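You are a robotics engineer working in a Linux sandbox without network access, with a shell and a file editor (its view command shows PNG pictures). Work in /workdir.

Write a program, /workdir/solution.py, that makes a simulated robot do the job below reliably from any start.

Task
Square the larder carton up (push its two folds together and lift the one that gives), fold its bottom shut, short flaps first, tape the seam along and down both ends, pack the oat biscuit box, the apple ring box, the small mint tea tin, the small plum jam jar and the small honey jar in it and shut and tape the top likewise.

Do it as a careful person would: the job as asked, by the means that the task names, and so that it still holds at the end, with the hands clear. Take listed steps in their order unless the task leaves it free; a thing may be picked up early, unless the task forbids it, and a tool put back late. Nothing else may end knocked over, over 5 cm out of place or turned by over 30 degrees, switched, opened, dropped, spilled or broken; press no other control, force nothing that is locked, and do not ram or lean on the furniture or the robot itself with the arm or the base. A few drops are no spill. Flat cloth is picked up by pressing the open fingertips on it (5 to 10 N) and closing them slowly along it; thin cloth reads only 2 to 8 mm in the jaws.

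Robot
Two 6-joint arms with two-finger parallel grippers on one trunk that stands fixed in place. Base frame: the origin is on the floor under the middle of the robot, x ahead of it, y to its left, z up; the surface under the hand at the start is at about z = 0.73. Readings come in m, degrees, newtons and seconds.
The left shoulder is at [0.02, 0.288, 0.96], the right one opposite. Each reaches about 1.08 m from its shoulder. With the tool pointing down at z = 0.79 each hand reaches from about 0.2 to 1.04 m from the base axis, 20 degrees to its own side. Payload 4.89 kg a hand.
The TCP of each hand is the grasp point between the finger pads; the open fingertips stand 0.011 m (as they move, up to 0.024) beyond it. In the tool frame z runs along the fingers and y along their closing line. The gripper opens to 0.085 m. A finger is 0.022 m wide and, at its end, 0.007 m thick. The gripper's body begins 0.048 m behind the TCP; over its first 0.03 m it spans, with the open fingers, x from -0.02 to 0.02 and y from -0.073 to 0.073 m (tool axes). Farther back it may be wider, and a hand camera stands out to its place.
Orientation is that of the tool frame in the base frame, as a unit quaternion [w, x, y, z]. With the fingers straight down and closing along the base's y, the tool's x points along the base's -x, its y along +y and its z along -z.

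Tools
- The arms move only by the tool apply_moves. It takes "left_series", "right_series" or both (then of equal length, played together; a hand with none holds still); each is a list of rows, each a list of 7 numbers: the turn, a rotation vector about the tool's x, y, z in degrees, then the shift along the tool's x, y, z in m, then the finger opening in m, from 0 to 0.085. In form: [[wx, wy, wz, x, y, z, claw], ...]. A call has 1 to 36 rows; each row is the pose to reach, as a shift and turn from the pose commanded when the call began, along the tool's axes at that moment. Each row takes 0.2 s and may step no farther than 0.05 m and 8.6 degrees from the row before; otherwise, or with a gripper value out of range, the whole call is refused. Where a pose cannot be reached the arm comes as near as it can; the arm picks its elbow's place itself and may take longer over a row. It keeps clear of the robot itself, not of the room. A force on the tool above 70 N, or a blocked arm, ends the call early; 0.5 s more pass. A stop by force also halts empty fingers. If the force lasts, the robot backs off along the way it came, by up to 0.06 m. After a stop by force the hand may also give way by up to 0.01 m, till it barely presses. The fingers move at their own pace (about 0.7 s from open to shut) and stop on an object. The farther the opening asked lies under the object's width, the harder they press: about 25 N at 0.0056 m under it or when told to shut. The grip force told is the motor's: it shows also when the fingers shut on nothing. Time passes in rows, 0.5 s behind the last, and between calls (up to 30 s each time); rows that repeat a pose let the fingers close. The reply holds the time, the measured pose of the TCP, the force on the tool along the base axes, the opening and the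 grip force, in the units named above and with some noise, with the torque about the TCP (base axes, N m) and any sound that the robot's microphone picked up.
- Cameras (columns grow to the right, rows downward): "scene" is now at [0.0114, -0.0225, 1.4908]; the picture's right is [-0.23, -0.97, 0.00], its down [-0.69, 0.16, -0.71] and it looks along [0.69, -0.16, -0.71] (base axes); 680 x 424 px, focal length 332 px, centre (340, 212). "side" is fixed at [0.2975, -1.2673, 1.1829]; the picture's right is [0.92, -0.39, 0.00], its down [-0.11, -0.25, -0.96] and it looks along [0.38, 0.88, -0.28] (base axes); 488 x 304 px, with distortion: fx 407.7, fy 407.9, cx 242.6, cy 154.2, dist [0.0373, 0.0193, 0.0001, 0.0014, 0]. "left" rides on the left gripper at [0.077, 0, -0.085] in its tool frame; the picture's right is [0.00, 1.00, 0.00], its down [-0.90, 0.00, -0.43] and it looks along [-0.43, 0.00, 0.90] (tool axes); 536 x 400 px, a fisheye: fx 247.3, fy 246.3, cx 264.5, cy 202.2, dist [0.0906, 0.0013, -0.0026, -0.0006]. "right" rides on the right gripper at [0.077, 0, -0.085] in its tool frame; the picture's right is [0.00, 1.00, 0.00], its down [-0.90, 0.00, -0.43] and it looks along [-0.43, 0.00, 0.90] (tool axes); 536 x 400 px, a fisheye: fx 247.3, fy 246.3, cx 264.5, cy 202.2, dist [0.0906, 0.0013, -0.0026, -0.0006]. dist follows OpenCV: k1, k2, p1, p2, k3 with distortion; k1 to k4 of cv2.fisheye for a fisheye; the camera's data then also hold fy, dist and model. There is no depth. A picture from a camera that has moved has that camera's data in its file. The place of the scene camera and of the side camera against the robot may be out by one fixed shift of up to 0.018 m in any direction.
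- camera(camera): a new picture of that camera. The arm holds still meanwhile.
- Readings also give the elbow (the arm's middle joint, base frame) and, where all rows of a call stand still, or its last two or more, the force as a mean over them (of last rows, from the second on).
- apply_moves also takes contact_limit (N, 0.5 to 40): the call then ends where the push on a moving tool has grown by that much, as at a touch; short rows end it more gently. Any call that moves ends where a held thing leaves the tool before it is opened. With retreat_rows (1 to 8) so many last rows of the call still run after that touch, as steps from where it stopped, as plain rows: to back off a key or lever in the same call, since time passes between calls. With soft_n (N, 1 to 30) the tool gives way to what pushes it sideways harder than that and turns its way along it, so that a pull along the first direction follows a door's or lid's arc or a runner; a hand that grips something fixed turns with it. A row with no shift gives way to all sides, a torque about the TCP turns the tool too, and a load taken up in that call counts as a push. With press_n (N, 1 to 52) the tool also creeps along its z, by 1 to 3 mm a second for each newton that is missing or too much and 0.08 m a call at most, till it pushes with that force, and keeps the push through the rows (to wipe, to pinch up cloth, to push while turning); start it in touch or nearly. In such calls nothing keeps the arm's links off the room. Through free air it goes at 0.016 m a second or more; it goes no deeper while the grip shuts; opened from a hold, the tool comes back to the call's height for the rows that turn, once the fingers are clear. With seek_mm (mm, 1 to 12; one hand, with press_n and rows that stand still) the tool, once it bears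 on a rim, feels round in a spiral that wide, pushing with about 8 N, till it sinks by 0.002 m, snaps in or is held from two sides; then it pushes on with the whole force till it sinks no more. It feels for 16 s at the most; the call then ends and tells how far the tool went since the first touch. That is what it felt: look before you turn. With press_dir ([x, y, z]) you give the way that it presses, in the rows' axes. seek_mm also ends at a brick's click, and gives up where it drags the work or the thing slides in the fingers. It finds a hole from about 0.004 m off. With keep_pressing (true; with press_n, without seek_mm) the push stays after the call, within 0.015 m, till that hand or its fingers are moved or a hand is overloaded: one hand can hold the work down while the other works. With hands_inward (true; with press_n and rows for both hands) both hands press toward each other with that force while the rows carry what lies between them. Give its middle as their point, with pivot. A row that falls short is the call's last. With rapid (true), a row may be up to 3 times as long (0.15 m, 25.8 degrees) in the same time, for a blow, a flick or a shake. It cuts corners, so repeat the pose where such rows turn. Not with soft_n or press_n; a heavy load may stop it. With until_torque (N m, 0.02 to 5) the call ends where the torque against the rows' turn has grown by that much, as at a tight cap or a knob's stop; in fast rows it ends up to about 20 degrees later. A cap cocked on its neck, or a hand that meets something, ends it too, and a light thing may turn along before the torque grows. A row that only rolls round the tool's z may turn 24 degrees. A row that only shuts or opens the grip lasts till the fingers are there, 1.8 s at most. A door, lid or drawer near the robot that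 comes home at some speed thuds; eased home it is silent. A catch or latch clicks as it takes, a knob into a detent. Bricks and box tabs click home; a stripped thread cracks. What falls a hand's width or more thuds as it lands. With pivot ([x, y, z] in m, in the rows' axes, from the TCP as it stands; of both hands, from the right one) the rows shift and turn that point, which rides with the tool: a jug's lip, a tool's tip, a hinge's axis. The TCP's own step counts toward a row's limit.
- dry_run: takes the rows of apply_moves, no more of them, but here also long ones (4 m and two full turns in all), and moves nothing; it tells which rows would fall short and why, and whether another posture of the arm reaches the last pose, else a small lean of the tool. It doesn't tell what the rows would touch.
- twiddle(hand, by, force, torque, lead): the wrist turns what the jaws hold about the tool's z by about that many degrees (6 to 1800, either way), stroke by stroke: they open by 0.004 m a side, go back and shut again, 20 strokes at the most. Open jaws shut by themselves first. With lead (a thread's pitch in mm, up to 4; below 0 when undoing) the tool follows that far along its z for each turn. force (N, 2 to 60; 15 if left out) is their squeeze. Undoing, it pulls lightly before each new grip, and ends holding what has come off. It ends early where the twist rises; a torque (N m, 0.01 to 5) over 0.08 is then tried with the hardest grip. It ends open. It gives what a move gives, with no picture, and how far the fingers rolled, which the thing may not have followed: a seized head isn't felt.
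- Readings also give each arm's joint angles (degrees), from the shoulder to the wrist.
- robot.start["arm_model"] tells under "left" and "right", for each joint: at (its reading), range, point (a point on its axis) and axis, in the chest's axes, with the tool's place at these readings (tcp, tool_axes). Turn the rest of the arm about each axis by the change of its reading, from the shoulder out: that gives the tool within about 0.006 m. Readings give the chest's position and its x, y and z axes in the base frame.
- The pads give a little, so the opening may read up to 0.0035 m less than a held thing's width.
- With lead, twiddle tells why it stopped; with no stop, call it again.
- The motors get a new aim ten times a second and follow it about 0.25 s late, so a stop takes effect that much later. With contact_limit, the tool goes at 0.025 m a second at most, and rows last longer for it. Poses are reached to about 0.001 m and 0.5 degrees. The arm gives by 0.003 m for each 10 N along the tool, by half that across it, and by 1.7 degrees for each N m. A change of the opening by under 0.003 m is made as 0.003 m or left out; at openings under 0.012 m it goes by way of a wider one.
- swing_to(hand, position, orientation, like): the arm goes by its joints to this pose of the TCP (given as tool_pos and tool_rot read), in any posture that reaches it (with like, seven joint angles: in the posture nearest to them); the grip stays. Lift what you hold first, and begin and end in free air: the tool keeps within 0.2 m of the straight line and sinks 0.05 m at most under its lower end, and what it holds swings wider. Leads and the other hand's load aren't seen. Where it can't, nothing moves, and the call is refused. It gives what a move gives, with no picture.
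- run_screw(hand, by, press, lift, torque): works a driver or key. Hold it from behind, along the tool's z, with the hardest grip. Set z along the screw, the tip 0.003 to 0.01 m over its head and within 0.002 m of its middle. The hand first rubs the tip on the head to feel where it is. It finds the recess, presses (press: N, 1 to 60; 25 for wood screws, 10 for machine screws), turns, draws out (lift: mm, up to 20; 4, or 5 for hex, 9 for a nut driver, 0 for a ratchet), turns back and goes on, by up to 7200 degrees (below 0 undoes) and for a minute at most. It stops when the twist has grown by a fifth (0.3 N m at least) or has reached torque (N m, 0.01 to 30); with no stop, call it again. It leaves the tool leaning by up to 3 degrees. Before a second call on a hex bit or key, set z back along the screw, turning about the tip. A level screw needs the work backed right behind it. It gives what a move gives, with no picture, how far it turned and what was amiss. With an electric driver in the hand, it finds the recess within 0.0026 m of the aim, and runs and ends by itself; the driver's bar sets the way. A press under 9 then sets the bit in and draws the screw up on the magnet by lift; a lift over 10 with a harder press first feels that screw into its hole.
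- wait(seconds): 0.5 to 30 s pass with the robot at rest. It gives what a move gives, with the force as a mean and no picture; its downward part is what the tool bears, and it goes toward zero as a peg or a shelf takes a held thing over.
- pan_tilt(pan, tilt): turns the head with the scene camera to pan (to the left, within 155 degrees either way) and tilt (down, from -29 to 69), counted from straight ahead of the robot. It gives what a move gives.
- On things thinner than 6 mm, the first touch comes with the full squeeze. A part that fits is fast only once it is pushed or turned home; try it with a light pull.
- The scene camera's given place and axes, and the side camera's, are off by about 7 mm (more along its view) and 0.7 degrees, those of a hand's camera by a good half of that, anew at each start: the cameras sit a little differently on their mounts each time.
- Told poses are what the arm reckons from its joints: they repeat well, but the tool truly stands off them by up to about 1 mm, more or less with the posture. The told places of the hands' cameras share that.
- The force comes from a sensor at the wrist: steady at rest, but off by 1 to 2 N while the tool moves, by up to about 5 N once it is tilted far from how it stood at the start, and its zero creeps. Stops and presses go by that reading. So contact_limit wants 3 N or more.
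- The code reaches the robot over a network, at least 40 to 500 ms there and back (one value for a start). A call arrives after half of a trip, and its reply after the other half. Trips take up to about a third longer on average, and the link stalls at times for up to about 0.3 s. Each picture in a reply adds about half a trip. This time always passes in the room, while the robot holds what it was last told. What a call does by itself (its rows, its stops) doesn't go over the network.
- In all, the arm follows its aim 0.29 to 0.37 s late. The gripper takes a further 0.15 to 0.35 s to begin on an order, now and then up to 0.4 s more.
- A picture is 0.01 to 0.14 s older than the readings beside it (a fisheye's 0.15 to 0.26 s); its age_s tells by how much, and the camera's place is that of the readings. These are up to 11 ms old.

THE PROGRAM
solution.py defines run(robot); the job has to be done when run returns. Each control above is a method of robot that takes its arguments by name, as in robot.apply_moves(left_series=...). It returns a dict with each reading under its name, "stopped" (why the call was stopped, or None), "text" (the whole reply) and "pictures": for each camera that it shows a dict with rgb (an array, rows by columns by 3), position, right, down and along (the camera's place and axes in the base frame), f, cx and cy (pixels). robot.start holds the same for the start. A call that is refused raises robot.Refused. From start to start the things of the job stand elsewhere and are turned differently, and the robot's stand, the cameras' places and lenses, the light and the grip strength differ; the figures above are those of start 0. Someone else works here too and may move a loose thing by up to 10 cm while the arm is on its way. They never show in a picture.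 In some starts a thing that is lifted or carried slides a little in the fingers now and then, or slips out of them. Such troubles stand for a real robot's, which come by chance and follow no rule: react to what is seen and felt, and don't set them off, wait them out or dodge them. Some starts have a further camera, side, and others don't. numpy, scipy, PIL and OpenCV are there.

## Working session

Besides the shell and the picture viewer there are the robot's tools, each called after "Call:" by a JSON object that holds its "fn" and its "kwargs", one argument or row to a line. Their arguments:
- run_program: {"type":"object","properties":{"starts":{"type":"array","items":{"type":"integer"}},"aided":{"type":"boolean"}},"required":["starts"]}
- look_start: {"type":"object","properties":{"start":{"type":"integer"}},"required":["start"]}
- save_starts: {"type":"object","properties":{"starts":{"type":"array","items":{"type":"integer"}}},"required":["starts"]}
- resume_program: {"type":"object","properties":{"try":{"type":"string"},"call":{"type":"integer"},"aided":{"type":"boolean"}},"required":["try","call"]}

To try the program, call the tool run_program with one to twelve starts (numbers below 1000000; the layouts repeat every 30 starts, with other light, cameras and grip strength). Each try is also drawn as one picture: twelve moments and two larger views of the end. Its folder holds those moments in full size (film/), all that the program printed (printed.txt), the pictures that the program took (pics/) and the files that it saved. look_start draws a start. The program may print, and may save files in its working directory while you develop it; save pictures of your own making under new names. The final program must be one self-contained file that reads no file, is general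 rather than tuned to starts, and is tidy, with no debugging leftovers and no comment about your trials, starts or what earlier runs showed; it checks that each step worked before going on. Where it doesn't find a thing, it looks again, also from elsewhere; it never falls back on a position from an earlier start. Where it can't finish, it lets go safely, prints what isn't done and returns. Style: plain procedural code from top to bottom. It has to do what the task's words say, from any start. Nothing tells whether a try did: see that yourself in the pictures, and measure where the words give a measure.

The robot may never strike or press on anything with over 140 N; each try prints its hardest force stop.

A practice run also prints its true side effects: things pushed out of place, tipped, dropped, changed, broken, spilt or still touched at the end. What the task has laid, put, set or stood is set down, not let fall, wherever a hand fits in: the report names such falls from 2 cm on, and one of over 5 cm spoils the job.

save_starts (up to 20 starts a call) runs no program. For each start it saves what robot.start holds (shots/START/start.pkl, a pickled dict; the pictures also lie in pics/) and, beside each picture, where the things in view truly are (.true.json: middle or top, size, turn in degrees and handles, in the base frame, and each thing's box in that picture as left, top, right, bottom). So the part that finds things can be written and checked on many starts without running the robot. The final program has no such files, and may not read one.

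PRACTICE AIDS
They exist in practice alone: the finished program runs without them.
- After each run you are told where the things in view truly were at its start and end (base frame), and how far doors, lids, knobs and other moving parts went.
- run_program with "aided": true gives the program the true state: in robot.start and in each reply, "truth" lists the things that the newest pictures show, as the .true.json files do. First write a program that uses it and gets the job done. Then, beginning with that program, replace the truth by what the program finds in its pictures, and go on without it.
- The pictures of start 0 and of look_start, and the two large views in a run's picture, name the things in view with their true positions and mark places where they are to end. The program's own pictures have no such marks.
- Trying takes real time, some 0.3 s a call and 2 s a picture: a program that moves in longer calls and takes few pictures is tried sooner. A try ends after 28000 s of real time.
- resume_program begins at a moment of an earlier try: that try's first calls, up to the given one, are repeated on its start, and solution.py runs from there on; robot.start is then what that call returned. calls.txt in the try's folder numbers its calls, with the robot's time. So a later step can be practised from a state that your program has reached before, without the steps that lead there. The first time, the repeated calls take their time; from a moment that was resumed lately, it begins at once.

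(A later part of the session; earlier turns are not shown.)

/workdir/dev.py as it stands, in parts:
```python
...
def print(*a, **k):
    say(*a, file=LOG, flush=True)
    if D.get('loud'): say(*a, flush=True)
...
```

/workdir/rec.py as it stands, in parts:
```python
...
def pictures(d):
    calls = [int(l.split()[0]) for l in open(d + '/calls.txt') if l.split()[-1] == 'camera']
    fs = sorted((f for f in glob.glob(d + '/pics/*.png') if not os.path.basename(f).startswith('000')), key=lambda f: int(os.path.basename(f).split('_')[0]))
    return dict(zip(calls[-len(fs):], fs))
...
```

Call:
{"fn": "run_program", "kwargs": {
  "starts": [125,126,128,129,130,131,133,134,135,136,137,151]
}}

```text
start 125: the program ran to its end; ended at 1416 s after 409 calls; force stops 0; side effects: none; picture: runs/071_start125/film.png
truly, at the start (base frame, m): larder carton middle [0.79, -0.235, 0.732], turned -90.0 degrees; oat biscuit box middle [0.875, 0.082, 0.761], turned 170.0 degrees; larder carton inside top [0.745, -0.235, 0.808], turned -90.0 degrees; apple ring box middle [0.881, -0.01, 0.765], turned 170.0 degrees; small mint tea tin middle [0.977, 0.064, 0.774], turned 170.0 degrees; small plum jam jar middle [0.979, 0.155, 0.771], turned 170.0 degrees; small honey jar middle [0.884, 0.172, 0.771], turned 170.0 degrees; larder carton front bottom flap middle [0.701, -0.235, 0.732], turned to 0.0 degrees (shut 90.0, open 0.0); larder carton left bottom flap middle [0.705, -0.2, 0.738], turned to 0.0 degrees (shut 90.0, open 0.0); larder carton back bottom flap middle [0.701, -0.385, 0.741], turned to 0.0 degrees (shut 90.0, open 0.0); larder carton right bottom flap middle [0.705, -0.42, 0.734], turned to -0.0 degrees (shut 90.0, open 0.0); larder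 carton left wall middle [0.79, -0.2, 0.738], turned to 2.0 degrees (shut 90.0, open 0.0); larder carton back wall middle [0.79, -0.385, 0.741], turned to 178.0 degrees (shut 90.0, open 0.0); larder goods board middle [0.916, 0.075, 0.735], turned 170.0 degrees; larder carton left top flap middle [0.875, -0.2, 0.738], turned to 0.0 degrees (shut 90.0, open 0.0); larder carton front top flap middle [0.879, -0.235, 0.732], turned to 0.0 degrees (shut 90.0, open 0.0)
truly, at the end (base frame, m): larder carton middle [0.843, -0.235, 0.782], turned -45.0 degrees; oat biscuit box middle [0.732, -0.274, 0.758], turned -44.0 degrees; larder carton inside top [0.788, -0.289, 0.738], turned -45.0 degrees; apple ring box middle [0.808, -0.347, 0.762], turned 136.0 degrees; small mint tea tin middle [0.812, -0.265, 0.767], turned -135.0 degrees; small plum jam jar middle [0.766, -0.216, 0.768], turned -85.0 degrees; small honey jar middle [0.862, -0.309, 0.768], turned 96.0 degrees
truly, parts that move: larder carton front bottom flap turns from 90 (shut) to 0 (open) degrees: 0 at the start, 0 to 90.3 on the way, 90 at the end; larder carton left bottom flap turns from 90 (shut) to 0 (open) degrees: 0 at the start, 0 to 128.5 on the way, 89.7 at the end; larder carton back bottom flap turns from 90 (shut) to 0 (open) degrees: 0 at the start, -7.6 to 90.3 on the way, 90 at the end; larder carton right bottom flap turns from 90 (shut) to 0 (open) degrees: -0 at the start, -0 to 113.4 on the way, 89.7 at the end; larder carton left wall turns from 90 (shut) to 0 (open) degrees: 2 at the start, 2 to 135 on the way, 89.8 at the end; larder carton back wall turns from 90 (shut) to 0 (open) degrees: 178 at the start, 45 to 178 on the way, 90.2 at the end; larder carton left top flap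 turns from 90 (shut) to 0 (open) degrees: 0 at the start, 0 to 112.8 on the way, 90 at the end; larder carton front top flap turns from 90 (shut) to 0 (open) degrees: 0 at the start, 0 to 90.3 on the way, 90.3 at the end
The carton is packed and taped shut.

start 126: the program ran to its end; ended at 1537 s after 436 calls; force stops 0; side effects: none; picture: runs/071_start126/film.png
truly, at the start (base frame, m): larder carton middle [0.74, -0.135, 0.732], turned -90.0 degrees; oat biscuit box middle [0.851, 0.246, 0.761], turned 142.0 degrees; larder carton inside top [0.695, -0.135, 0.808], turned -90.0 degrees; apple ring box middle [0.813, 0.161, 0.765], turned 142.0 degrees; small mint tea tin middle [0.933, 0.182, 0.774], turned 142.0 degrees; small plum jam jar middle [0.977, 0.261, 0.771], turned 142.0 degrees; small honey jar middle [0.901, 0.32, 0.771], turned 142.0 degrees; larder carton back bottom flap middle [0.651, -0.285, 0.741], turned to 0.0 degrees (shut 90.0, open 0.0); larder carton right bottom flap middle [0.655, -0.32, 0.734], turned to -0.0 degrees (shut 90.0, open 0.0); larder carton front bottom flap middle [0.651, -0.135, 0.732], turned to 0.0 degrees (shut 90.0, open 0.0); larder carton back wall middle [0.74, -0.285, 0.741], turned to 178.0 degrees (shut 90.0, open 0.0); larder carton left bottom flap middle [0.655, -0.1, 0.738], turned to 0.0 degrees (shut 90.0, open 0.0); larder carton left wall middle [0.74, -0.1, 0.738], turned to 2.0 degrees (shut 90.0, open 0.0); larder goods board middle [0.884, 0.22, 0.735], turned 142.0 degrees; larder carton back top flap middle [0.829, -0.285, 0.741], turned to 0.0 degrees (shut 90.0, open 0.0); larder carton front top flap middle [0.829, -0.135, 0.732], turned to 0.0 degrees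 (shut 90.0, open 0.0)
truly, at the end (base frame, m): larder carton middle [0.794, -0.114, 0.782], turned -45.0 degrees; oat biscuit box middle [0.688, -0.154, 0.758], turned -45.0 degrees; larder carton inside top [0.74, -0.169, 0.738], turned -45.0 degrees; apple ring box middle [0.755, -0.232, 0.762], turned 134.0 degrees; small mint tea tin middle [0.767, -0.144, 0.767], turned 45.0 degrees; small plum jam jar middle [0.716, -0.099, 0.768], turned -125.0 degrees; small honey jar middle [0.809, -0.193, 0.768], turned 58.0 degrees
truly, parts that move: larder carton back bottom flap turns from 90 (shut) to 0 (open) degrees: 0 at the start, -6.5 to 90.3 on the way, 90 at the end; larder carton right bottom flap turns from 90 (shut) to 0 (open) degrees: -0 at the start, -0 to 118.8 on the way, 89.7 at the end; larder carton front bottom flap turns from 90 (shut) to 0 (open) degrees: 0 at the start, 0 to 90.3 on the way, 90 at the end; larder carton back wall turns from 90 (shut) to 0 (open) degrees: 178 at the start, 45 to 178 on the way, 90.6 at the end; larder carton left bottom flap turns from 90 (shut) to 0 (open) degrees: 0 at the start, 0 to 119.7 on the way, 89.7 at the end; larder carton left wall turns from 90 (shut) to 0 (open) degrees: 2 at the start, 2 to 135 on the way, 89.4 at the end; larder carton back top flap turns from 90 (shut) to 0 (open) degrees: 0 at the start, -5.6 to 90.3 on the way, 90.2 at the end; larder carton front top flap turns from 90 (shut) to 0 (open) degrees: 0 at the start, 0 to 90.3 on the way, 90.3 at the end
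The carton is packed and taped shut.

start 128: the program ran to its end; ended at 1598 s after 423 calls; force stops 0; side effects: none; picture: runs/071_start128/film.png
truly, at the start (base frame, m): larder carton middle [0.839, -0.177, 0.732], turned -109.0 degrees; oat biscuit box middle [0.852, 0.181, 0.761], turned 98.0 degrees; larder carton inside top [0.797, -0.162, 0.808], turned -109.0 degrees; apple ring box middle [0.766, 0.147, 0.765], turned 98.0 degrees; small mint tea tin middle [0.867, 0.078, 0.774], turned 98.0 degrees; small plum jam jar middle [0.954, 0.104, 0.771], turned 98.0 degrees; small honey jar middle [0.941, 0.199, 0.771], turned 98.0 degrees; larder carton back bottom flap middle [0.706, -0.289, 0.741], turned to 0.0 degrees (shut 90.0, open 0.0); larder carton right bottom flap middle [0.698, -0.323, 0.734], turned to -0.0 degrees (shut 90.0, open 0.0); larder carton back wall middle [0.79, -0.318, 0.741], turned to 178.0 degrees (shut 90.0, open 0.0); larder carton front bottom flap middle [0.755, -0.147, 0.732], turned to 0.0 degrees (shut 90.0, open 0.0); larder carton back top flap middle [0.873, -0.347, 0.741], turned to 0.0 degrees (shut 90.0, open 0.0); larder carton left bottom flap middle [0.771, -0.115, 0.738], turned to 0.0 degrees (shut 90.0, open 0.0); larder goods board middle [0.858, 0.139, 0.735], turned 98.0 degrees; larder carton left wall middle [0.851, -0.143, 0.738], turned to 2.0 degrees (shut 90.0, open 0.0); larder carton front top flap middle [0.923, -0.206, 0.732], turned to 0.0 degrees (shut 90.0, open 0.0)
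truly, at the end (base frame, m): larder carton middle [0.832, -0.173, 0.782], turned -45.0 degrees; oat biscuit box middle [0.723, -0.214, 0.758], turned -44.0 degrees; larder carton inside top [0.778, -0.227, 0.738], turned -45.0 degrees; apple ring box middle [0.792, -0.291, 0.762], turned -47.0 degrees; small mint tea tin middle [0.801, -0.206, 0.767], turned 46.0 degrees; small plum jam jar middle [0.751, -0.16, 0.768], turned -144.0 degrees; small honey jar middle [0.848, -0.254, 0.768], turned 37.0 degrees
truly, parts that move: larder carton back bottom flap turns from 90 (shut) to 0 (open) degrees: 0 at the start, -7.8 to 90.3 on the way, 90 at the end; larder carton right bottom flap turns from 90 (shut) to 0 (open) degrees: -0 at the start, -0 to 113.2 on the way, 89.7 at the end; larder carton back wall turns from 90 (shut) to 0 (open) degrees: 178 at the start, 45 to 178 on the way, 91.2 at the end; larder carton front bottom flap turns from 90 (shut) to 0 (open) degrees: 0 at the start, 0 to 90.3 on the way, 90 at the end; larder carton back top flap turns from 90 (shut) to 0 (open) degrees: 0 at the start, -6.4 to 90.3 on the way, 90.2 at the end; larder carton left bottom flap turns from 90 (shut) to 0 (open) degrees: 0 at the start, 0 to 129.4 on the way, 89.7 at the end; larder carton left wall turns from 90 (shut) to 0 (open) degrees: 2 at the start, 2 to 135 on the way, 88.8 at the end; larder carton front top flap turns from 90 (shut) to 0 (open) degrees: 0 at the start, 0 to 90.3 on the way, 90.3 at the end
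pack the oat biscuit box: the fingers met something on the way to the oat biscuit box
The carton is packed and taped shut.

start 129: the program ran to its end; ended at 1467 s after 423 calls; force stops 0; side effects: none; picture: runs/071_start129/film.png
truly, at the start (base frame, m): larder carton middle [0.749, -0.113, 0.732], turned -57.0 degrees; oat biscuit box middle [0.817, 0.235, 0.761], turned 94.0 degrees; larder carton inside top [0.711, -0.137, 0.808], turned -57.0 degrees; apple ring box middle [0.728, 0.207, 0.765], turned 94.0 degrees; small mint tea tin middle [0.824, 0.131, 0.774], turned 94.0 degrees; small plum jam jar middle [0.912, 0.152, 0.771], turned 94.0 degrees; small honey jar middle [0.906, 0.247, 0.771], turned 94.0 degrees; larder carton back bottom flap middle [0.755, -0.287, 0.741], turned to 0.0 degrees (shut 90.0, open 0.0); larder carton right bottom flap middle [0.777, -0.315, 0.734], turned to -0.0 degrees (shut 90.0, open 0.0); larder carton back wall middle [0.829, -0.239, 0.741], turned to 178.0 degrees (shut 90.0, open 0.0); larder carton front bottom flap middle [0.674, -0.161, 0.732], turned to 0.0 degrees (shut 90.0, open 0.0); larder carton left bottom flap middle [0.658, -0.129, 0.738], turned to 0.0 degrees (shut 90.0, open 0.0); larder carton left wall middle [0.73, -0.083, 0.738], turned to 2.0 degrees (shut 90.0, open 0.0); larder carton back top flap middle [0.904, -0.191, 0.741], turned to 0.0 degrees (shut 90.0, open 0.0); larder goods board middle [0.819, 0.193, 0.735], turned 94.0 degrees; blue tape gun middle [0.756, -0.555, 0.759], turned 0.0 degrees
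truly, at the end (base frame, m): larder carton middle [0.781, -0.132, 0.782], turned -45.0 degrees; oat biscuit box middle [0.673, -0.171, 0.758], turned 134.0 degrees; larder carton inside top [0.727, -0.186, 0.738], turned -45.0 degrees; apple ring box middle [0.742, -0.252, 0.762], turned -48.0 degrees; small mint tea tin middle [0.754, -0.163, 0.767], turned 44.0 degrees; small plum jam jar middle [0.701, -0.12, 0.768], turned -147.0 degrees; small honey jar middle [0.796, -0.214, 0.768], turned 33.0 degrees
truly, parts that move: larder carton back bottom flap turns from 90 (shut) to 0 (open) degrees: 0 at the start, -4.2 to 90.3 on the way, 90 at the end; larder carton right bottom flap turns from 90 (shut) to 0 (open) degrees: -0 at the start, -0 to 112.5 on the way, 89.7 at the end; larder carton back wall turns from 90 (shut) to 0 (open) degrees: 178 at the start, 45 to 178 on the way, 90.6 at the end; larder carton front bottom flap turns from 90 (shut) to 0 (open) degrees: 0 at the start, -0.3 to 90.3 on the way, 90 at the end; larder carton left bottom flap turns from 90 (shut) to 0 (open) degrees: 0 at the start, 0 to 130.3 on the way, 89.7 at the end; larder carton left wall turns from 90 (shut) to 0 (open) degrees: 2 at the start, 2 to 135 on the way, 89.4 at the end; larder carton back top flap turns from 90 (shut) to 0 (open) degrees: 0 at the start, -4.2 to 90.3 on the way, 90.2 at the end; larder carton front top flap turns from 90 (shut) to 0 (open) degrees: 0 at the start, 0 to 90.3 on the way, 90.3 at the end
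pack the oat biscuit box: the fingers met something on the way to the oat biscuit box
The carton is packed and taped shut.

start 130: the program ran to its end; ended at 504 s after 138 calls; force stops 0; side effects: none; picture: runs/071_start130/film.png
truly, at the start (base frame, m): larder carton middle [0.841, -0.201, 0.732], turned -71.0 degrees; oat biscuit box middle [0.931, 0.129, 0.761], turned 14.0 degrees; larder carton inside top [0.799, -0.215, 0.808], turned -71.0 degrees; apple ring box middle [0.888, 0.211, 0.765], turned 14.0 degrees; small mint tea tin middle [0.83, 0.105, 0.774], turned 14.0 degrees; small plum jam jar middle [0.864, 0.02, 0.771], turned 14.0 degrees; small honey jar middle [0.958, 0.043, 0.771], turned 14.0 degrees; larder carton left bottom flap middle [0.749, -0.195, 0.738], turned to 0.0 degrees (shut 90.0, open 0.0); larder carton front bottom flap middle [0.757, -0.23, 0.732], turned to 0.0 degrees (shut 90.0, open 0.0); larder carton back bottom flap middle [0.805, -0.372, 0.741], turned to 0.0 degrees (shut 90.0, open 0.0); larder carton right bottom flap middle [0.819, -0.404, 0.734], turned to -0.0 degrees (shut 90.0, open 0.0); larder carton left wall middle [0.83, -0.168, 0.738], turned to 2.0 degrees (shut 90.0, open 0.0); larder carton back wall middle [0.889, -0.343, 0.741], turned to 178.0 degrees (shut 90.0, open 0.0); larder carton right wall middle [0.9, -0.377, 0.734], turned to 2.0 degrees (shut 90.0, open 0.0)
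truly, at the end (base frame, m): larder carton middle [0.845, -0.231, 0.856], turned 134.0 degrees; oat biscuit box middle [0.931, 0.129, 0.761], turned 14.0 degrees; larder carton inside top [0.791, -0.284, 0.901], turned 134.0 degrees; apple ring box middle [0.888, 0.211, 0.765], turned 14.0 degrees; small mint tea tin middle [0.83, 0.105, 0.774], turned 14.0 degrees; small plum jam jar middle [0.864, 0.02, 0.771], turned 14.0 degrees; small honey jar middle [0.958, 0.043, 0.771], turned 14.0 degrees
truly, parts that move: larder carton left bottom flap turns from 90 (shut) to 0 (open) degrees: 0 at the start, 0 to 112.6 on the way, 87.9 at the end; larder carton front bottom flap turns from 90 (shut) to 0 (open) degrees: 0 at the start, 0 to 90.3 on the way, 52.6 at the end; larder carton back bottom flap turns from 90 (shut) to 0 (open) degrees: 0 at the start, -7.4 to 90.3 on the way, 53 at the end; larder carton right bottom flap turns from 90 (shut) to 0 (open) degrees: -0 at the start, -0 to 131.1 on the way, 87.9 at the end; larder carton left wall turns from 90 (shut) to 0 (open) degrees: 2 at the start, 2 to 135 on the way, 88.9 at the end; larder carton back wall turns from 90 (shut) to 0 (open) degrees: 178 at the start, 45 to 178 on the way, 91.1 at the end; larder carton right wall turns from 90 (shut) to 0 (open) degrees: 2 at the start, 2 to 135 on the way, 88.9 at the end; larder carton back top flap turns from 90 (shut) to 0 (open) degrees: 0 at the start, -0.3 to 3.2 on the way, 1.4 at the end
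tape the bottom: it slipped out of the fingers
tape the bottom: the tape gun is not to be seen
tape the bottom: the tape gun is not to be seen
tape the bottom: the tape gun is not to be seen
Not done: tape the bottom; tip the carton over; stand it top up; pack the oat biscuit box; pack the apple ring box; pack the mint tea tin; pack the plum jam jar; pack the honey jar; fold the top shut; tape the top

start 131: the program ran to its end; ended at 1521 s after 422 calls; force stops 0; side effects: none; picture: runs/071_start131/film.png
truly, at the start (base frame, m): larder carton middle [0.787, -0.259, 0.732], turned -96.0 degrees; oat biscuit box middle [0.791, -0.007, 0.761], turned -116.0 degrees; larder carton inside top [0.742, -0.254, 0.808], turned -96.0 degrees; apple ring box middle [0.882, -0.027, 0.765], turned -116.0 degrees; small mint tea tin middle [0.837, 0.087, 0.774], turned -116.0 degrees; small plum jam jar middle [0.751, 0.114, 0.771], turned -116.0 degrees; small honey jar middle [0.708, 0.028, 0.771], turned -116.0 degrees; larder carton back bottom flap middle [0.682, -0.398, 0.741], turned to 0.0 degrees (shut 90.0, open 0.0); larder carton right bottom flap middle [0.682, -0.434, 0.734], turned to -0.0 degrees (shut 90.0, open 0.0); larder carton front bottom flap middle [0.698, -0.249, 0.732], turned to 0.0 degrees (shut 90.0, open 0.0); larder carton left bottom flap middle [0.706, -0.215, 0.738], turned to 0.0 degrees (shut 90.0, open 0.0); larder carton back wall middle [0.77, -0.408, 0.741], turned to 178.0 degrees (shut 90.0, open 0.0); larder carton right wall middle [0.766, -0.443, 0.734], turned to 2.0 degrees (shut 90.0, open 0.0); larder carton left wall middle [0.791, -0.224, 0.738], turned to 2.0 degrees (shut 90.0, open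 0.0); larder carton back top flap middle [0.859, -0.418, 0.741], turned to 0.0 degrees (shut 90.0, open 0.0); larder carton right top flap middle [0.851, -0.452, 0.734], turned to -0.0 degrees (shut 90.0, open 0.0)
truly, at the end (base frame, m): larder carton middle [0.793, -0.254, 0.782], turned -45.0 degrees; oat biscuit box middle [0.685, -0.293, 0.758], turned 134.0 degrees; larder carton inside top [0.739, -0.308, 0.738], turned -45.0 degrees; apple ring box middle [0.752, -0.37, 0.762], turned 136.0 degrees; small mint tea tin middle [0.765, -0.282, 0.767], turned 134.0 degrees; small plum jam jar middle [0.721, -0.235, 0.768], turned -12.0 degrees; small honey jar middle [0.81, -0.332, 0.768], turned 168.0 degrees
truly, parts that move: larder carton back bottom flap turns from 90 (shut) to 0 (open) degrees: 0 at the start, -8 to 90.3 on the way, 90 at the end; larder carton right bottom flap turns from 90 (shut) to 0 (open) degrees: -0 at the start, -0 to 114.4 on the way, 89.7 at the end; larder carton front bottom flap turns from 90 (shut) to 0 (open) degrees: 0 at the start, -0.4 to 90.3 on the way, 90 at the end; larder carton left bottom flap turns from 90 (shut) to 0 (open) degrees: 0 at the start, 0 to 131.3 on the way, 89.7 at the end; larder carton back wall turns from 90 (shut) to 0 (open) degrees: 178 at the start, 45 to 178 on the way, 90.3 at the end; larder carton right wall turns from 90 (shut) to 0 (open) degrees: 2 at the start, 2 to 135 on the way, 89.7 at the end; larder carton left wall turns from 90 (shut) to 0 (open) degrees: 2 at the start, 2 to 135 on the way, 89.7 at the end; larder carton back top flap turns from 90 (shut) to 0 (open) degrees: 0 at the start, -9.2 to 90.3 on the way, 90.2 at the end
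tape the bottom: it slipped out of the fingers
pack the apple ring box: it slipped out of the fingers
pack the mint tea tin: it slipped out of the fingers
The carton is packed and taped shut.

start 133: the program ran to its end; ended at 1326 s after 363 calls; force stops 0; side effects: none; picture: runs/071_start133/film.png
truly, at the start (base frame, m): larder carton middle [0.758, -0.179, 0.732], turned -99.0 degrees; oat biscuit box middle [0.738, 0.123, 0.761], turned -168.0 degrees; larder carton inside top [0.714, -0.172, 0.808], turned -99.0 degrees; apple ring box middle [0.779, 0.04, 0.765], turned -168.0 degrees; small mint tea tin middle [0.84, 0.145, 0.774], turned -168.0 degrees; small plum jam jar middle [0.807, 0.23, 0.771], turned -168.0 degrees; small honey jar middle [0.713, 0.21, 0.771], turned -168.0 degrees; larder carton back bottom flap middle [0.647, -0.313, 0.741], turned to 0.0 degrees (shut 90.0, open 0.0); larder carton back wall middle [0.735, -0.327, 0.741], turned to 178.0 degrees (shut 90.0, open 0.0); larder goods board middle [0.779, 0.132, 0.735], turned -168.0 degrees; larder carton back top flap middle [0.822, -0.34, 0.741], turned to 0.0 degrees (shut 90.0, open 0.0); larder carton front bottom flap middle [0.67, -0.165, 0.732], turned to 0.0 degrees (shut 90.0, open 0.0); larder carton left bottom flap middle [0.679, -0.131, 0.738], turned to 0.0 degrees (shut 90.0, open 0.0); larder carton left wall middle [0.763, -0.144, 0.738], turned to 2.0 degrees (shut 90.0, open 0.0); larder carton front top flap middle [0.845, -0.192, 0.732], turned to 0.0 degrees (shut 90.0, open 0.0); larder carton left top flap middle [0.847, -0.157, 0.738], turned to 0.0 degrees (shut 90.0, open 0.0)
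truly, at the end (base frame, m): larder carton middle [0.782, -0.204, 0.782], turned -45.0 degrees; oat biscuit box middle [0.677, -0.244, 0.758], turned -45.0 degrees; larder carton inside top [0.728, -0.258, 0.738], turned -45.0 degrees; apple ring box middle [0.742, -0.323, 0.762], turned 132.0 degrees; small mint tea tin middle [0.746, -0.241, 0.767], turned 134.0 degrees; small plum jam jar middle [0.703, -0.193, 0.768], turned -62.0 degrees; small honey jar middle [0.8, -0.28, 0.768], turned 117.0 degrees
truly, parts that move: larder carton back bottom flap turns from 90 (shut) to 0 (open) degrees: 0 at the start, -7.5 to 90.3 on the way, 90 at the end; larder carton back wall turns from 90 (shut) to 0 (open) degrees: 178 at the start, 45 to 178 on the way, 91.1 at the end; larder carton back top flap turns from 90 (shut) to 0 (open) degrees: 0 at the start, -7.1 to 90.3 on the way, 90.2 at the end; larder carton front bottom flap turns from 90 (shut) to 0 (open) degrees: 0 at the start, 0 to 90.3 on the way, 90 at the end; larder carton left bottom flap turns from 90 (shut) to 0 (open) degrees: 0 at the start, 0 to 131.4 on the way, 89.7 at the end; larder carton left wall turns from 90 (shut) to 0 (open) degrees: 2 at the start, 2 to 135 on the way, 88.9 at the end; larder carton front top flap turns from 90 (shut) to 0 (open) degrees: 0 at the start, 0 to 90.3 on the way, 90.3 at the end; larder carton left top flap turns from 90 (shut) to 0 (open) degrees: 0 at the start, 0 to 112 on the way, 90 at the end
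The carton is packed and taped shut.

start 134: the program ran to its end; ended at 1451 s after 383 calls; force stops 0; side effects: none; picture: runs/071_start134/film.png
truly, at the start (base frame, m): oat biscuit box middle [0.877, -0.007, 0.761], turned -123.0 degrees; larder carton inside top [0.778, -0.259, 0.808], turned -92.0 degrees; apple ring box middle [0.964, -0.038, 0.765], turned -123.0 degrees; small mint tea tin middle [0.934, 0.08, 0.774], turned -123.0 degrees; small plum jam jar middle [0.851, 0.117, 0.771], turned -123.0 degrees; small honey jar middle [0.799, 0.037, 0.771], turned -123.0 degrees; larder carton left bottom flap middle [0.739, -0.222, 0.738], turned to 0.0 degrees (shut 90.0, open 0.0); larder carton front bottom flap middle [0.734, -0.257, 0.732], turned to 0.0 degrees (shut 90.0, open 0.0); larder carton back bottom flap middle [0.727, -0.407, 0.741], turned to 0.0 degrees (shut 90.0, open 0.0)
truly, at the end (base frame, m): larder carton middle [0.843, -0.235, 0.782], turned -45.0 degrees; oat biscuit box middle [0.736, -0.28, 0.758], turned -45.0 degrees; larder carton inside top [0.788, -0.289, 0.738], turned -45.0 degrees; apple ring box middle [0.797, -0.352, 0.762], turned 136.0 degrees; small mint tea tin middle [0.814, -0.27, 0.767], turned -133.0 degrees; small plum jam jar middle [0.763, -0.226, 0.768], turned -14.0 degrees; small honey jar middle [0.854, -0.314, 0.768], turned 166.0 degrees
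truly, parts that move: larder carton left bottom flap turns from 90 (shut) to 0 (open) degrees: 0 at the start, 0 to 140.9 on the way, 89.7 at the end; larder carton front bottom flap turns from 90 (shut) to 0 (open) degrees: 0 at the start, 0 to 90.3 on the way, 90 at the end; larder carton back bottom flap turns from 90 (shut) to 0 (open) degrees: 0 at the start, -4.3 to 90.3 on the way, 90 at the end; larder carton back wall turns from 90 (shut) to 0 (open) degrees: 178 at the start, 45 to 178 on the way, 90.7 at the end; larder carton front top flap turns from 90 (shut) to 0 (open) degrees: 0 at the start, 0 to 90.3 on the way, 90.3 at the end; larder carton back top flap turns from 90 (shut) to 0 (open) degrees: 0 at the start, -3.4 to 90.3 on the way, 90.2 at the end; larder carton left wall turns from 90 (shut) to 0 (open) degrees: 2 at the start, 2 to 135 on the way, 89.3 at the end; larder carton left top flap turns from 90 (shut) to 0 (open) degrees: 0 at the start, 0 to 111.4 on the way, 90 at the end
The carton is packed and taped shut.

start 135: the program ran to its end; ended at 1280 s after 372 calls; force stops 0; side effects: none; picture: runs/071_start135/film.png
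truly, at the start (base frame, m): larder carton middle [0.766, -0.133, 0.732], turned -67.0 degrees; oat biscuit box middle [0.817, 0.2, 0.761], turned 32.0 degrees; larder carton inside top [0.725, -0.15, 0.808], turned -67.0 degrees; apple ring box middle [0.751, 0.264, 0.765], turned 32.0 degrees; small mint tea tin middle [0.729, 0.145, 0.774], turned 32.0 degrees; small plum jam jar middle [0.788, 0.076, 0.771], turned 32.0 degrees; small honey jar middle [0.87, 0.126, 0.771], turned 32.0 degrees; larder carton back bottom flap middle [0.742, -0.305, 0.741], turned to 0.0 degrees (shut 90.0, open 0.0); larder carton right bottom flap middle [0.759, -0.336, 0.734], turned to -0.0 degrees (shut 90.0, open 0.0); larder carton back wall middle [0.824, -0.271, 0.741], turned to 178.0 degrees (shut 90.0, open 0.0); larder carton front bottom flap middle [0.684, -0.167, 0.732], turned to 0.0 degrees (shut 90.0, open 0.0); larder carton left bottom flap middle [0.674, -0.133, 0.738], turned to 0.0 degrees (shut 90.0, open 0.0); blue tape gun middle [0.817, -0.584, 0.759], turned 3.0 degrees; larder carton back top flap middle [0.906, -0.236, 0.741], turned to 0.0 degrees (shut 90.0, open 0.0); larder carton left wall middle [0.752, -0.1, 0.738], turned to 2.0 degrees (shut 90.0, open 0.0); larder goods board middle [0.781, 0.177, 0.735], turned 32.0 degrees
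truly, at the end (base frame, m): larder carton middle [0.843, -0.174, 0.782], turned -45.0 degrees; oat biscuit box middle [0.736, -0.215, 0.758], turned 135.0 degrees; larder carton inside top [0.789, -0.228, 0.738], turned -45.0 degrees; apple ring box middle [0.804, -0.293, 0.762], turned -44.0 degrees; small mint tea tin middle [0.817, -0.207, 0.767], turned -133.0 degrees; small plum jam jar middle [0.764, -0.158, 0.768], turned 138.0 degrees; small honey jar middle [0.861, -0.25, 0.768], turned -42.0 degrees
truly, parts that move: larder carton back bottom flap turns from 90 (shut) to 0 (open) degrees: 0 at the start, -5.5 to 90.3 on the way, 90 at the end; larder carton right bottom flap turns from 90 (shut) to 0 (open) degrees: -0 at the start, -0 to 113.6 on the way, 89.7 at the end; larder carton back wall turns from 90 (shut) to 0 (open) degrees: 178 at the start, 45 to 178 on the way, 90.5 at the end; larder carton front bottom flap turns from 90 (shut) to 0 (open) degrees: 0 at the start, 0 to 90.3 on the way, 90 at the end; larder carton left bottom flap turns from 90 (shut) to 0 (open) degrees: 0 at the start, 0 to 130.2 on the way, 89.7 at the end; larder carton back top flap turns from 90 (shut) to 0 (open) degrees: 0 at the start, -4.7 to 90.3 on the way, 90.2 at the end; larder carton left wall turns from 90 (shut) to 0 (open) degrees: 2 at the start, 2 to 135 on the way, 89.5 at the end; larder carton front top flap turns from 90 (shut) to 0 (open) degrees: 0 at the start, 0 to 90.3 on the way, 90.3 at the end
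pack the oat biscuit box: the fingers met something on the way to the oat biscuit box
The carton is packed and taped shut.

start 136: the program ran to its end; ended at 888 s after 247 calls; force stops 0; side effects: none; picture: runs/071_start136/film.png
truly, at the start (base frame, m): larder carton middle [0.79, -0.135, 0.732], turned -90.0 degrees; oat biscuit box middle [0.812, 0.143, 0.761], turned -16.0 degrees; larder carton inside top [0.745, -0.135, 0.808], turned -90.0 degrees; apple ring box middle [0.817, 0.236, 0.765], turned -16.0 degrees; small mint tea tin middle [0.713, 0.172, 0.774], turned -16.0 degrees; small plum jam jar middle [0.701, 0.082, 0.771], turned -16.0 degrees; small honey jar middle [0.793, 0.055, 0.771], turned -16.0 degrees; larder carton back bottom flap middle [0.701, -0.285, 0.741], turned to 0.0 degrees (shut 90.0, open 0.0); larder carton right bottom flap middle [0.705, -0.32, 0.734], turned to -0.0 degrees (shut 90.0, open 0.0); larder carton back wall middle [0.79, -0.285, 0.741], turned to 178.0 degrees (shut 90.0, open 0.0); larder carton right wall middle [0.79, -0.32, 0.734], turned to 2.0 degrees (shut 90.0, open 0.0); larder carton right top flap middle [0.875, -0.32, 0.734], turned to -0.0 degrees (shut 90.0, open 0.0); larder carton back top flap middle [0.879, -0.285, 0.741], turned to 0.0 degrees (shut 90.0, open 0.0); larder carton front bottom flap middle [0.701, -0.135, 0.732], turned to 0.0 degrees (shut 90.0, open 0.0); blue tape gun middle [0.825, -0.535, 0.759], turned 0.0 degrees; larder carton left bottom flap middle [0.705, -0.1, 0.738], turned to 0.0 degrees (shut 90.0, open 0.0)
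truly, at the end (base frame, m): larder carton middle [0.842, -0.173, 0.782], turned -45.0 degrees; oat biscuit box middle [0.797, 0.117, 0.761], turned -16.0 degrees; larder carton inside top [0.788, -0.227, 0.738], turned -45.0 degrees; apple ring box middle [0.817, 0.236, 0.765], turned -16.0 degrees; small mint tea tin middle [0.712, 0.172, 0.774], turned -17.0 degrees; small plum jam jar middle [0.701, 0.082, 0.771], turned -16.0 degrees; small honey jar middle [0.793, 0.055, 0.771], turned -17.0 degrees
truly, parts that move: larder carton back bottom flap turns from 90 (shut) to 0 (open) degrees: 0 at the start, -7.5 to 90.3 on the way, 90.2 at the end; larder carton right bottom flap turns from 90 (shut) to 0 (open) degrees: -0 at the start, -0 to 113 on the way, 89.9 at the end; larder carton back wall turns from 90 (shut) to 0 (open) degrees: 178 at the start, 45 to 178 on the way, 90.4 at the end; larder carton right wall turns from 90 (shut) to 0 (open) degrees: 2 at the start, 2 to 135 on the way, 89.6 at the end; larder carton right top flap turns from 90 (shut) to 0 (open) degrees: -0 at the start, -0 to -0 on the way, -0 at the end; larder carton back top flap turns from 90 (shut) to 0 (open) degrees: 0 at the start, -7.4 to 0.8 on the way, 0.1 at the end; larder carton front bottom flap turns from 90 (shut) to 0 (open) degrees: 0 at the start, 0 to 90.3 on the way, 90.2 at the end; larder carton left bottom flap turns from 90 (shut) to 0 (open) degrees: 0 at the start, 0 to 130.4 on the way, 89.9 at the end
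square the carton up: the carton had to be pushed clear of its neighbours first
pack the oat biscuit box: the fingers met something on the way to the oat biscuit box
pack the oat biscuit box: the fingers met something on the way to the oat biscuit box
pack the oat biscuit box: the fingers met something on the way to the oat biscuit box
pack the oat biscuit box: the fingers met something on the way to the oat biscuit box
Not done: pack the oat biscuit box; pack the apple ring box; pack the mint tea tin; pack the plum jam jar; pack the honey jar; fold the top shut; tape the top

start 137: the program ran to its end; ended at 1558 s after 406 calls; force stops 0; side effects: none; picture: runs/071_start137/film.png
truly, at the start (base frame, m): larder carton middle [0.84, -0.185, 0.732], turned -90.0 degrees; oat biscuit box middle [0.894, 0.151, 0.761], turned 32.0 degrees; larder carton inside top [0.795, -0.185, 0.808], turned -90.0 degrees; apple ring box middle [0.827, 0.216, 0.765], turned 32.0 degrees; small mint tea tin middle [0.806, 0.096, 0.774], turned 32.0 degrees; small plum jam jar middle [0.866, 0.027, 0.771], turned 32.0 degrees; small honey jar middle [0.947, 0.078, 0.771], turned 32.0 degrees; larder carton back bottom flap middle [0.751, -0.335, 0.741], turned to 0.0 degrees (shut 90.0, open 0.0); larder carton right bottom flap middle [0.755, -0.37, 0.734], turned to -0.0 degrees (shut 90.0, open 0.0); larder carton front bottom flap middle [0.751, -0.185, 0.732], turned to 0.0 degrees (shut 90.0, open 0.0); larder carton left bottom flap middle [0.755, -0.15, 0.738], turned to 0.0 degrees (shut 90.0, open 0.0); larder carton back wall middle [0.84, -0.335, 0.741], turned to 178.0 degrees (shut 90.0, open 0.0); larder carton right wall middle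 [0.84, -0.37, 0.734], turned to 2.0 degrees (shut 90.0, open 0.0); larder goods board middle [0.858, 0.129, 0.735], turned 32.0 degrees; larder carton left wall middle [0.84, -0.15, 0.738], turned to 2.0 degrees (shut 90.0, open 0.0)
truly, at the end (base frame, m): larder carton middle [0.89, -0.152, 0.782], turned -46.0 degrees; oat biscuit box middle [0.783, -0.191, 0.758], turned -46.0 degrees; larder carton inside top [0.835, -0.205, 0.738], turned -46.0 degrees; apple ring box middle [0.85, -0.27, 0.762], turned -47.0 degrees; small mint tea tin middle [0.861, -0.181, 0.767], turned -136.0 degrees; small plum jam jar middle [0.812, -0.132, 0.768], turned 150.0 degrees; small honey jar middle [0.903, -0.234, 0.768], turned 13.0 degrees
truly, parts that move: larder carton back bottom flap turns from 90 (shut) to 0 (open) degrees: 0 at the start, -6.1 to 90.3 on the way, 90 at the end; larder carton right bottom flap turns from 90 (shut) to 0 (open) degrees: -0 at the start, -0 to 120.1 on the way, 89.7 at the end; larder carton front bottom flap turns from 90 (shut) to 0 (open) degrees: 0 at the start, -1.5 to 90.3 on the way, 90 at the end; larder carton left bottom flap turns from 90 (shut) to 0 (open) degrees: 0 at the start, 0 to 115.9 on the way, 89.7 at the end; larder carton back wall turns from 90 (shut) to 0 (open) degrees: 178 at the start, 45 to 178 on the way, 90.7 at the end; larder carton right wall turns from 90 (shut) to 0 (open) degrees: 2 at the start, 2 to 135 on the way, 89.3 at the end; larder carton left wall turns from 90 (shut) to 0 (open) degrees: 2 at the start, 2 to 135 on the way, 89.3 at the end; larder carton back top flap turns from 90 (shut) to 0 (open) degrees: 0 at the start, -5.4 to 90.3 on the way, 52.5 at the end
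pack the oat biscuit box: it slipped out of the fingers
tape the top: it slipped out of the fingers
tape the top: the tape gun is not to be seen
tape the top: the tape gun is not to be seen
tape the top: the tape gun is not to be seen
Not done: tape the top

start 151: the program ran to its end; ended at 474 s after 124 calls; force stops 0; side effects: none; picture: runs/071_start151/film.png
truly, at the start (base frame, m): larder carton middle [0.833, -0.198, 0.732], turned -103.0 degrees; oat biscuit box middle [0.837, 0.207, 0.761], turned -139.0 degrees; larder carton inside top [0.789, -0.188, 0.808], turned -103.0 degrees; apple ring box middle [0.913, 0.154, 0.765], turned -139.0 degrees; small mint tea tin middle [0.916, 0.276, 0.774], turned -139.0 degrees; small plum jam jar middle [0.846, 0.334, 0.771], turned -139.0 degrees; small honey jar middle [0.774, 0.271, 0.771], turned -139.0 degrees; larder carton back bottom flap middle [0.712, -0.324, 0.741], turned to 0.0 degrees (shut 90.0, open 0.0); larder carton right bottom flap middle [0.708, -0.359, 0.734], turned to -0.0 degrees (shut 90.0, open 0.0); larder carton back wall middle [0.799, -0.344, 0.741], turned to 178.0 degrees (shut 90.0, open 0.0); larder carton front bottom flap middle [0.746, -0.178, 0.732], turned to 0.0 degrees (shut 90.0, open 0.0); larder carton left bottom flap middle [0.758, -0.145, 0.738], turned to 0.0 degrees (shut 90.0, open 0.0); larder carton back top flap middle [0.885, -0.364, 0.741], turned to 0.0 degrees (shut 90.0, open 0.0); larder carton left wall middle [0.841, -0.164, 0.738], turned to 2.0 degrees (shut 90.0, open 0.0); larder goods board middle [0.869, 0.235, 0.735], turned -139.0 degrees; larder carton front top flap middle [0.919, -0.218, 0.732], turned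 to 0.0 degrees (shut 90.0, open 0.0)
truly, at the end (base frame, m): larder carton middle [0.889, -0.151, 0.856], turned 131.0 degrees; oat biscuit box middle [0.837, 0.207, 0.761], turned -139.0 degrees; larder carton inside top [0.831, -0.201, 0.901], turned 131.0 degrees; apple ring box middle [0.913, 0.154, 0.765], turned -139.0 degrees; small mint tea tin middle [0.916, 0.276, 0.774], turned -139.0 degrees; small plum jam jar middle [0.846, 0.334, 0.771], turned -139.0 degrees; small honey jar middle [0.774, 0.271, 0.771], turned -139.0 degrees
truly, parts that move: larder carton back bottom flap turns from 90 (shut) to 0 (open) degrees: 0 at the start, -7.6 to 90.3 on the way, 52.7 at the end; larder carton right bottom flap turns from 90 (shut) to 0 (open) degrees: -0 at the start, -0 to 115.9 on the way, 87.7 at the end; larder carton back wall turns from 90 (shut) to 0 (open) degrees: 178 at the start, 45 to 178 on the way, 90.9 at the end; larder carton front bottom flap turns from 90 (shut) to 0 (open) degrees: 0 at the start, -1 to 90.3 on the way, 52.7 at the end; larder carton left bottom flap turns from 90 (shut) to 0 (open) degrees: 0 at the start, 0 to 118.1 on the way, 87.7 at the end; larder carton back top flap turns from 90 (shut) to 0 (open) degrees: 0 at the start, -2.5 to 1.4 on the way, 1.4 at the end; larder carton left wall turns from 90 (shut) to 0 (open) degrees: 2 at the start, 2 to 135 on the way, 89.1 at the end; larder carton front top flap turns from 90 (shut) to 0 (open) degrees: 0 at the start, 0 to 4.3 on the way, 0.7 at the end
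tape the bottom: it slipped out of the fingers
tape the bottom: the right hand cannot reach
tape the bottom: the right hand cannot reach
tape the bottom: the right hand cannot reach
Not done: tape the bottom; tip the carton over; stand it top up; pack the oat biscuit box; pack the apple ring box; pack the mint tea tin; pack the plum jam jar; pack the honey jar; fold the top shut; tape the top
```

```bash
cd /workdir
python - <<'E'
import rec,os
for k in (130,131,137,151):
    d=f'runs/071_start{k}'; P=rec.pictures(d); L=[l.split() for l in open(d+'/calls.txt')]
    print(k, os.listdir(d+'/film')[:20])
    lo,hi={130:(92,116),131:(92,128),137:(352,385),151:(92,116)}[k]
    print(' '.join(f"{l[0]}:{float(l[1]):.0f}{'' if l[-1]=='apply_moves' else '/'+(os.path.basename(P[int(l[0])])[4:-4] if int(l[0]) in P else l[-1])}" for l in L if l[0].isdigit() and lo<=int(l[0])<=hi))
E
sed -n '/^def pick/,/^def set_down/p' src/f_pack.py
```

```text
130 ['03_90s.png', '11_504s.png', '07_353s.png', '10_495s.png', '09_466s.png', '06_250s.png', '00_0s.png', '02_53s.png', '08_422s.png', '01_37s.png', '04_120s.png', '05_175s.png']
92:346 93:348 94:353 95:353/right 96:358 97:358/right 98:364 99:369 100:371 101:378 102:384 103:388 104:388/right 105:391 106:393 107:400 108:405 109:412 110:412/right 111:422 112:422/scene 113:427/pan_tilt 114:427/scene 115:432/pan_tilt 116:432/scene
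131 ['08_891s.png', '09_1049s.png', '07_712s.png', '03_119s.png', '05_299s.png', '02_74s.png', '01_34s.png', '00_0s.png', '11_1521s.png', '04_191s.png', '10_1316s.png', '06_496s.png']
92:346 93:352 94:353 95:359 96:359/right 97:364 98:364/right 99:371 100:376 101:378 102:384 103:386 104:387 105:394 106:396 107:397 108:403 109:410 110:410/right 111:421 112:428 113:428/right 114:440 115:444 116:447 117:452 118:455 119:456 120:461 121:461/right 122:470 123:477 124:478 125:484 126:486 127:491 128:491/right
137 ['08_1479s.png', '06_1013s.png', '07_1191s.png', '02_128s.png', '00_0s.png', '03_235s.png', '11_1558s.png', '05_752s.png', '04_496s.png', '09_1514s.png', '10_1554s.png', '01_43s.png']
352:1350 353:1357 354:1364 355:1364/right 356:1374 357:1374/right 358:1382 359:1390 360:1395 361:1397 362:1404 363:1404/right 364:1409 365:1410/right 366:1416 367:1421 368:1423 369:1429 370:1436 371:1440 372:1440/right 373:1444 374:1445 375:1453 376:1458 377:1465 378:1465/right 379:1474 380:1475/scene 381:1479/pan_tilt 382:1479/scene 383:1484/pan_tilt 384:1485/scene 385:1489/pan_tilt
151 ['11_474s.png', '08_249s.png', '03_58s.png', '00_0s.png', '09_317s.png', '04_83s.png', '01_20s.png', '06_140s.png', '05_116s.png', '07_191s.png', '10_384s.png', '02_38s.png']
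92:339 93:340 94:347 95:353 96:354 97:360 98:360/right 99:365 100:365/right 101:371 102:376 103:378 104:384 105:390 106:394 107:395 108:402 109:407 110:414 111:414/right 112:425 113:428 114:428/right 115:433 116:438
def pick(hand, thing, grip):
    """Grip one of the goods after a last close look, boxes lightly. Gives its foot's place in the tool's axes."""
    name = thing['name']
    STATE['goods'].pop(name, None)
    travel(hand, (*shifted(grasp_of(thing, *grip), LIFT * UP)[:2], OPEN))
    view = snap(hand)
    seen = max((match(view, thing, looks, thing['pose'], 0.028, min(thing['turn'], 8)) for looks in thing['looks']), key=lambda t: t['score'])
    note('close look', name, seen['pose'], seen['pose'] - thing['pose'], seen['score'], seen['stand'], grip, view=view, body=on_stand(thing['looks'][0], seen['stand']))
    if seen['score'] < 0.5 or apart(seen, thing) > 0.02:
        raise Failed(f'the {name} is no longer where it was')
    thing = seen if hand == 'right' else thing
    grasp = grasp_of(thing, *grip)
    move(hand, shifted(grasp, 0.035 * UP), step=0.02)
    if move(hand, grasp, step=0.005, touch=6):
        raise Failed(f'the fingers met something on the way to the {name}')
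    asked = width_of(thing, grip[0]) - (0.005 if 'box' in name else 0.008)
    width = set_jaws(hand, asked)
    note('grip', width, STATE['reply'][hand + '_grip_force'])
    if not asked + 0.001 < width < asked + 0.016:
        set_jaws(hand, grasp[2])
        raise Failed(f'the {name} is not in the jaws')
    STATE['put down'] = {hand: partial(set_down, hand, name, grasp)}
    nudge(hand, LIFT * UP, step=0.015)
    return grasp[1].T @ (placed([0, 0, thing['stand']], thing['pose']) - grasp[0])


def let_go(hand, name):
    STATE['put down'], STATE['last seen'][name] = {}, STATE[hand][0]
    set_jaws(hand, STATE['reply'][hand + '_width'] + 0.008)


def set_down(hand, name, aim):
```

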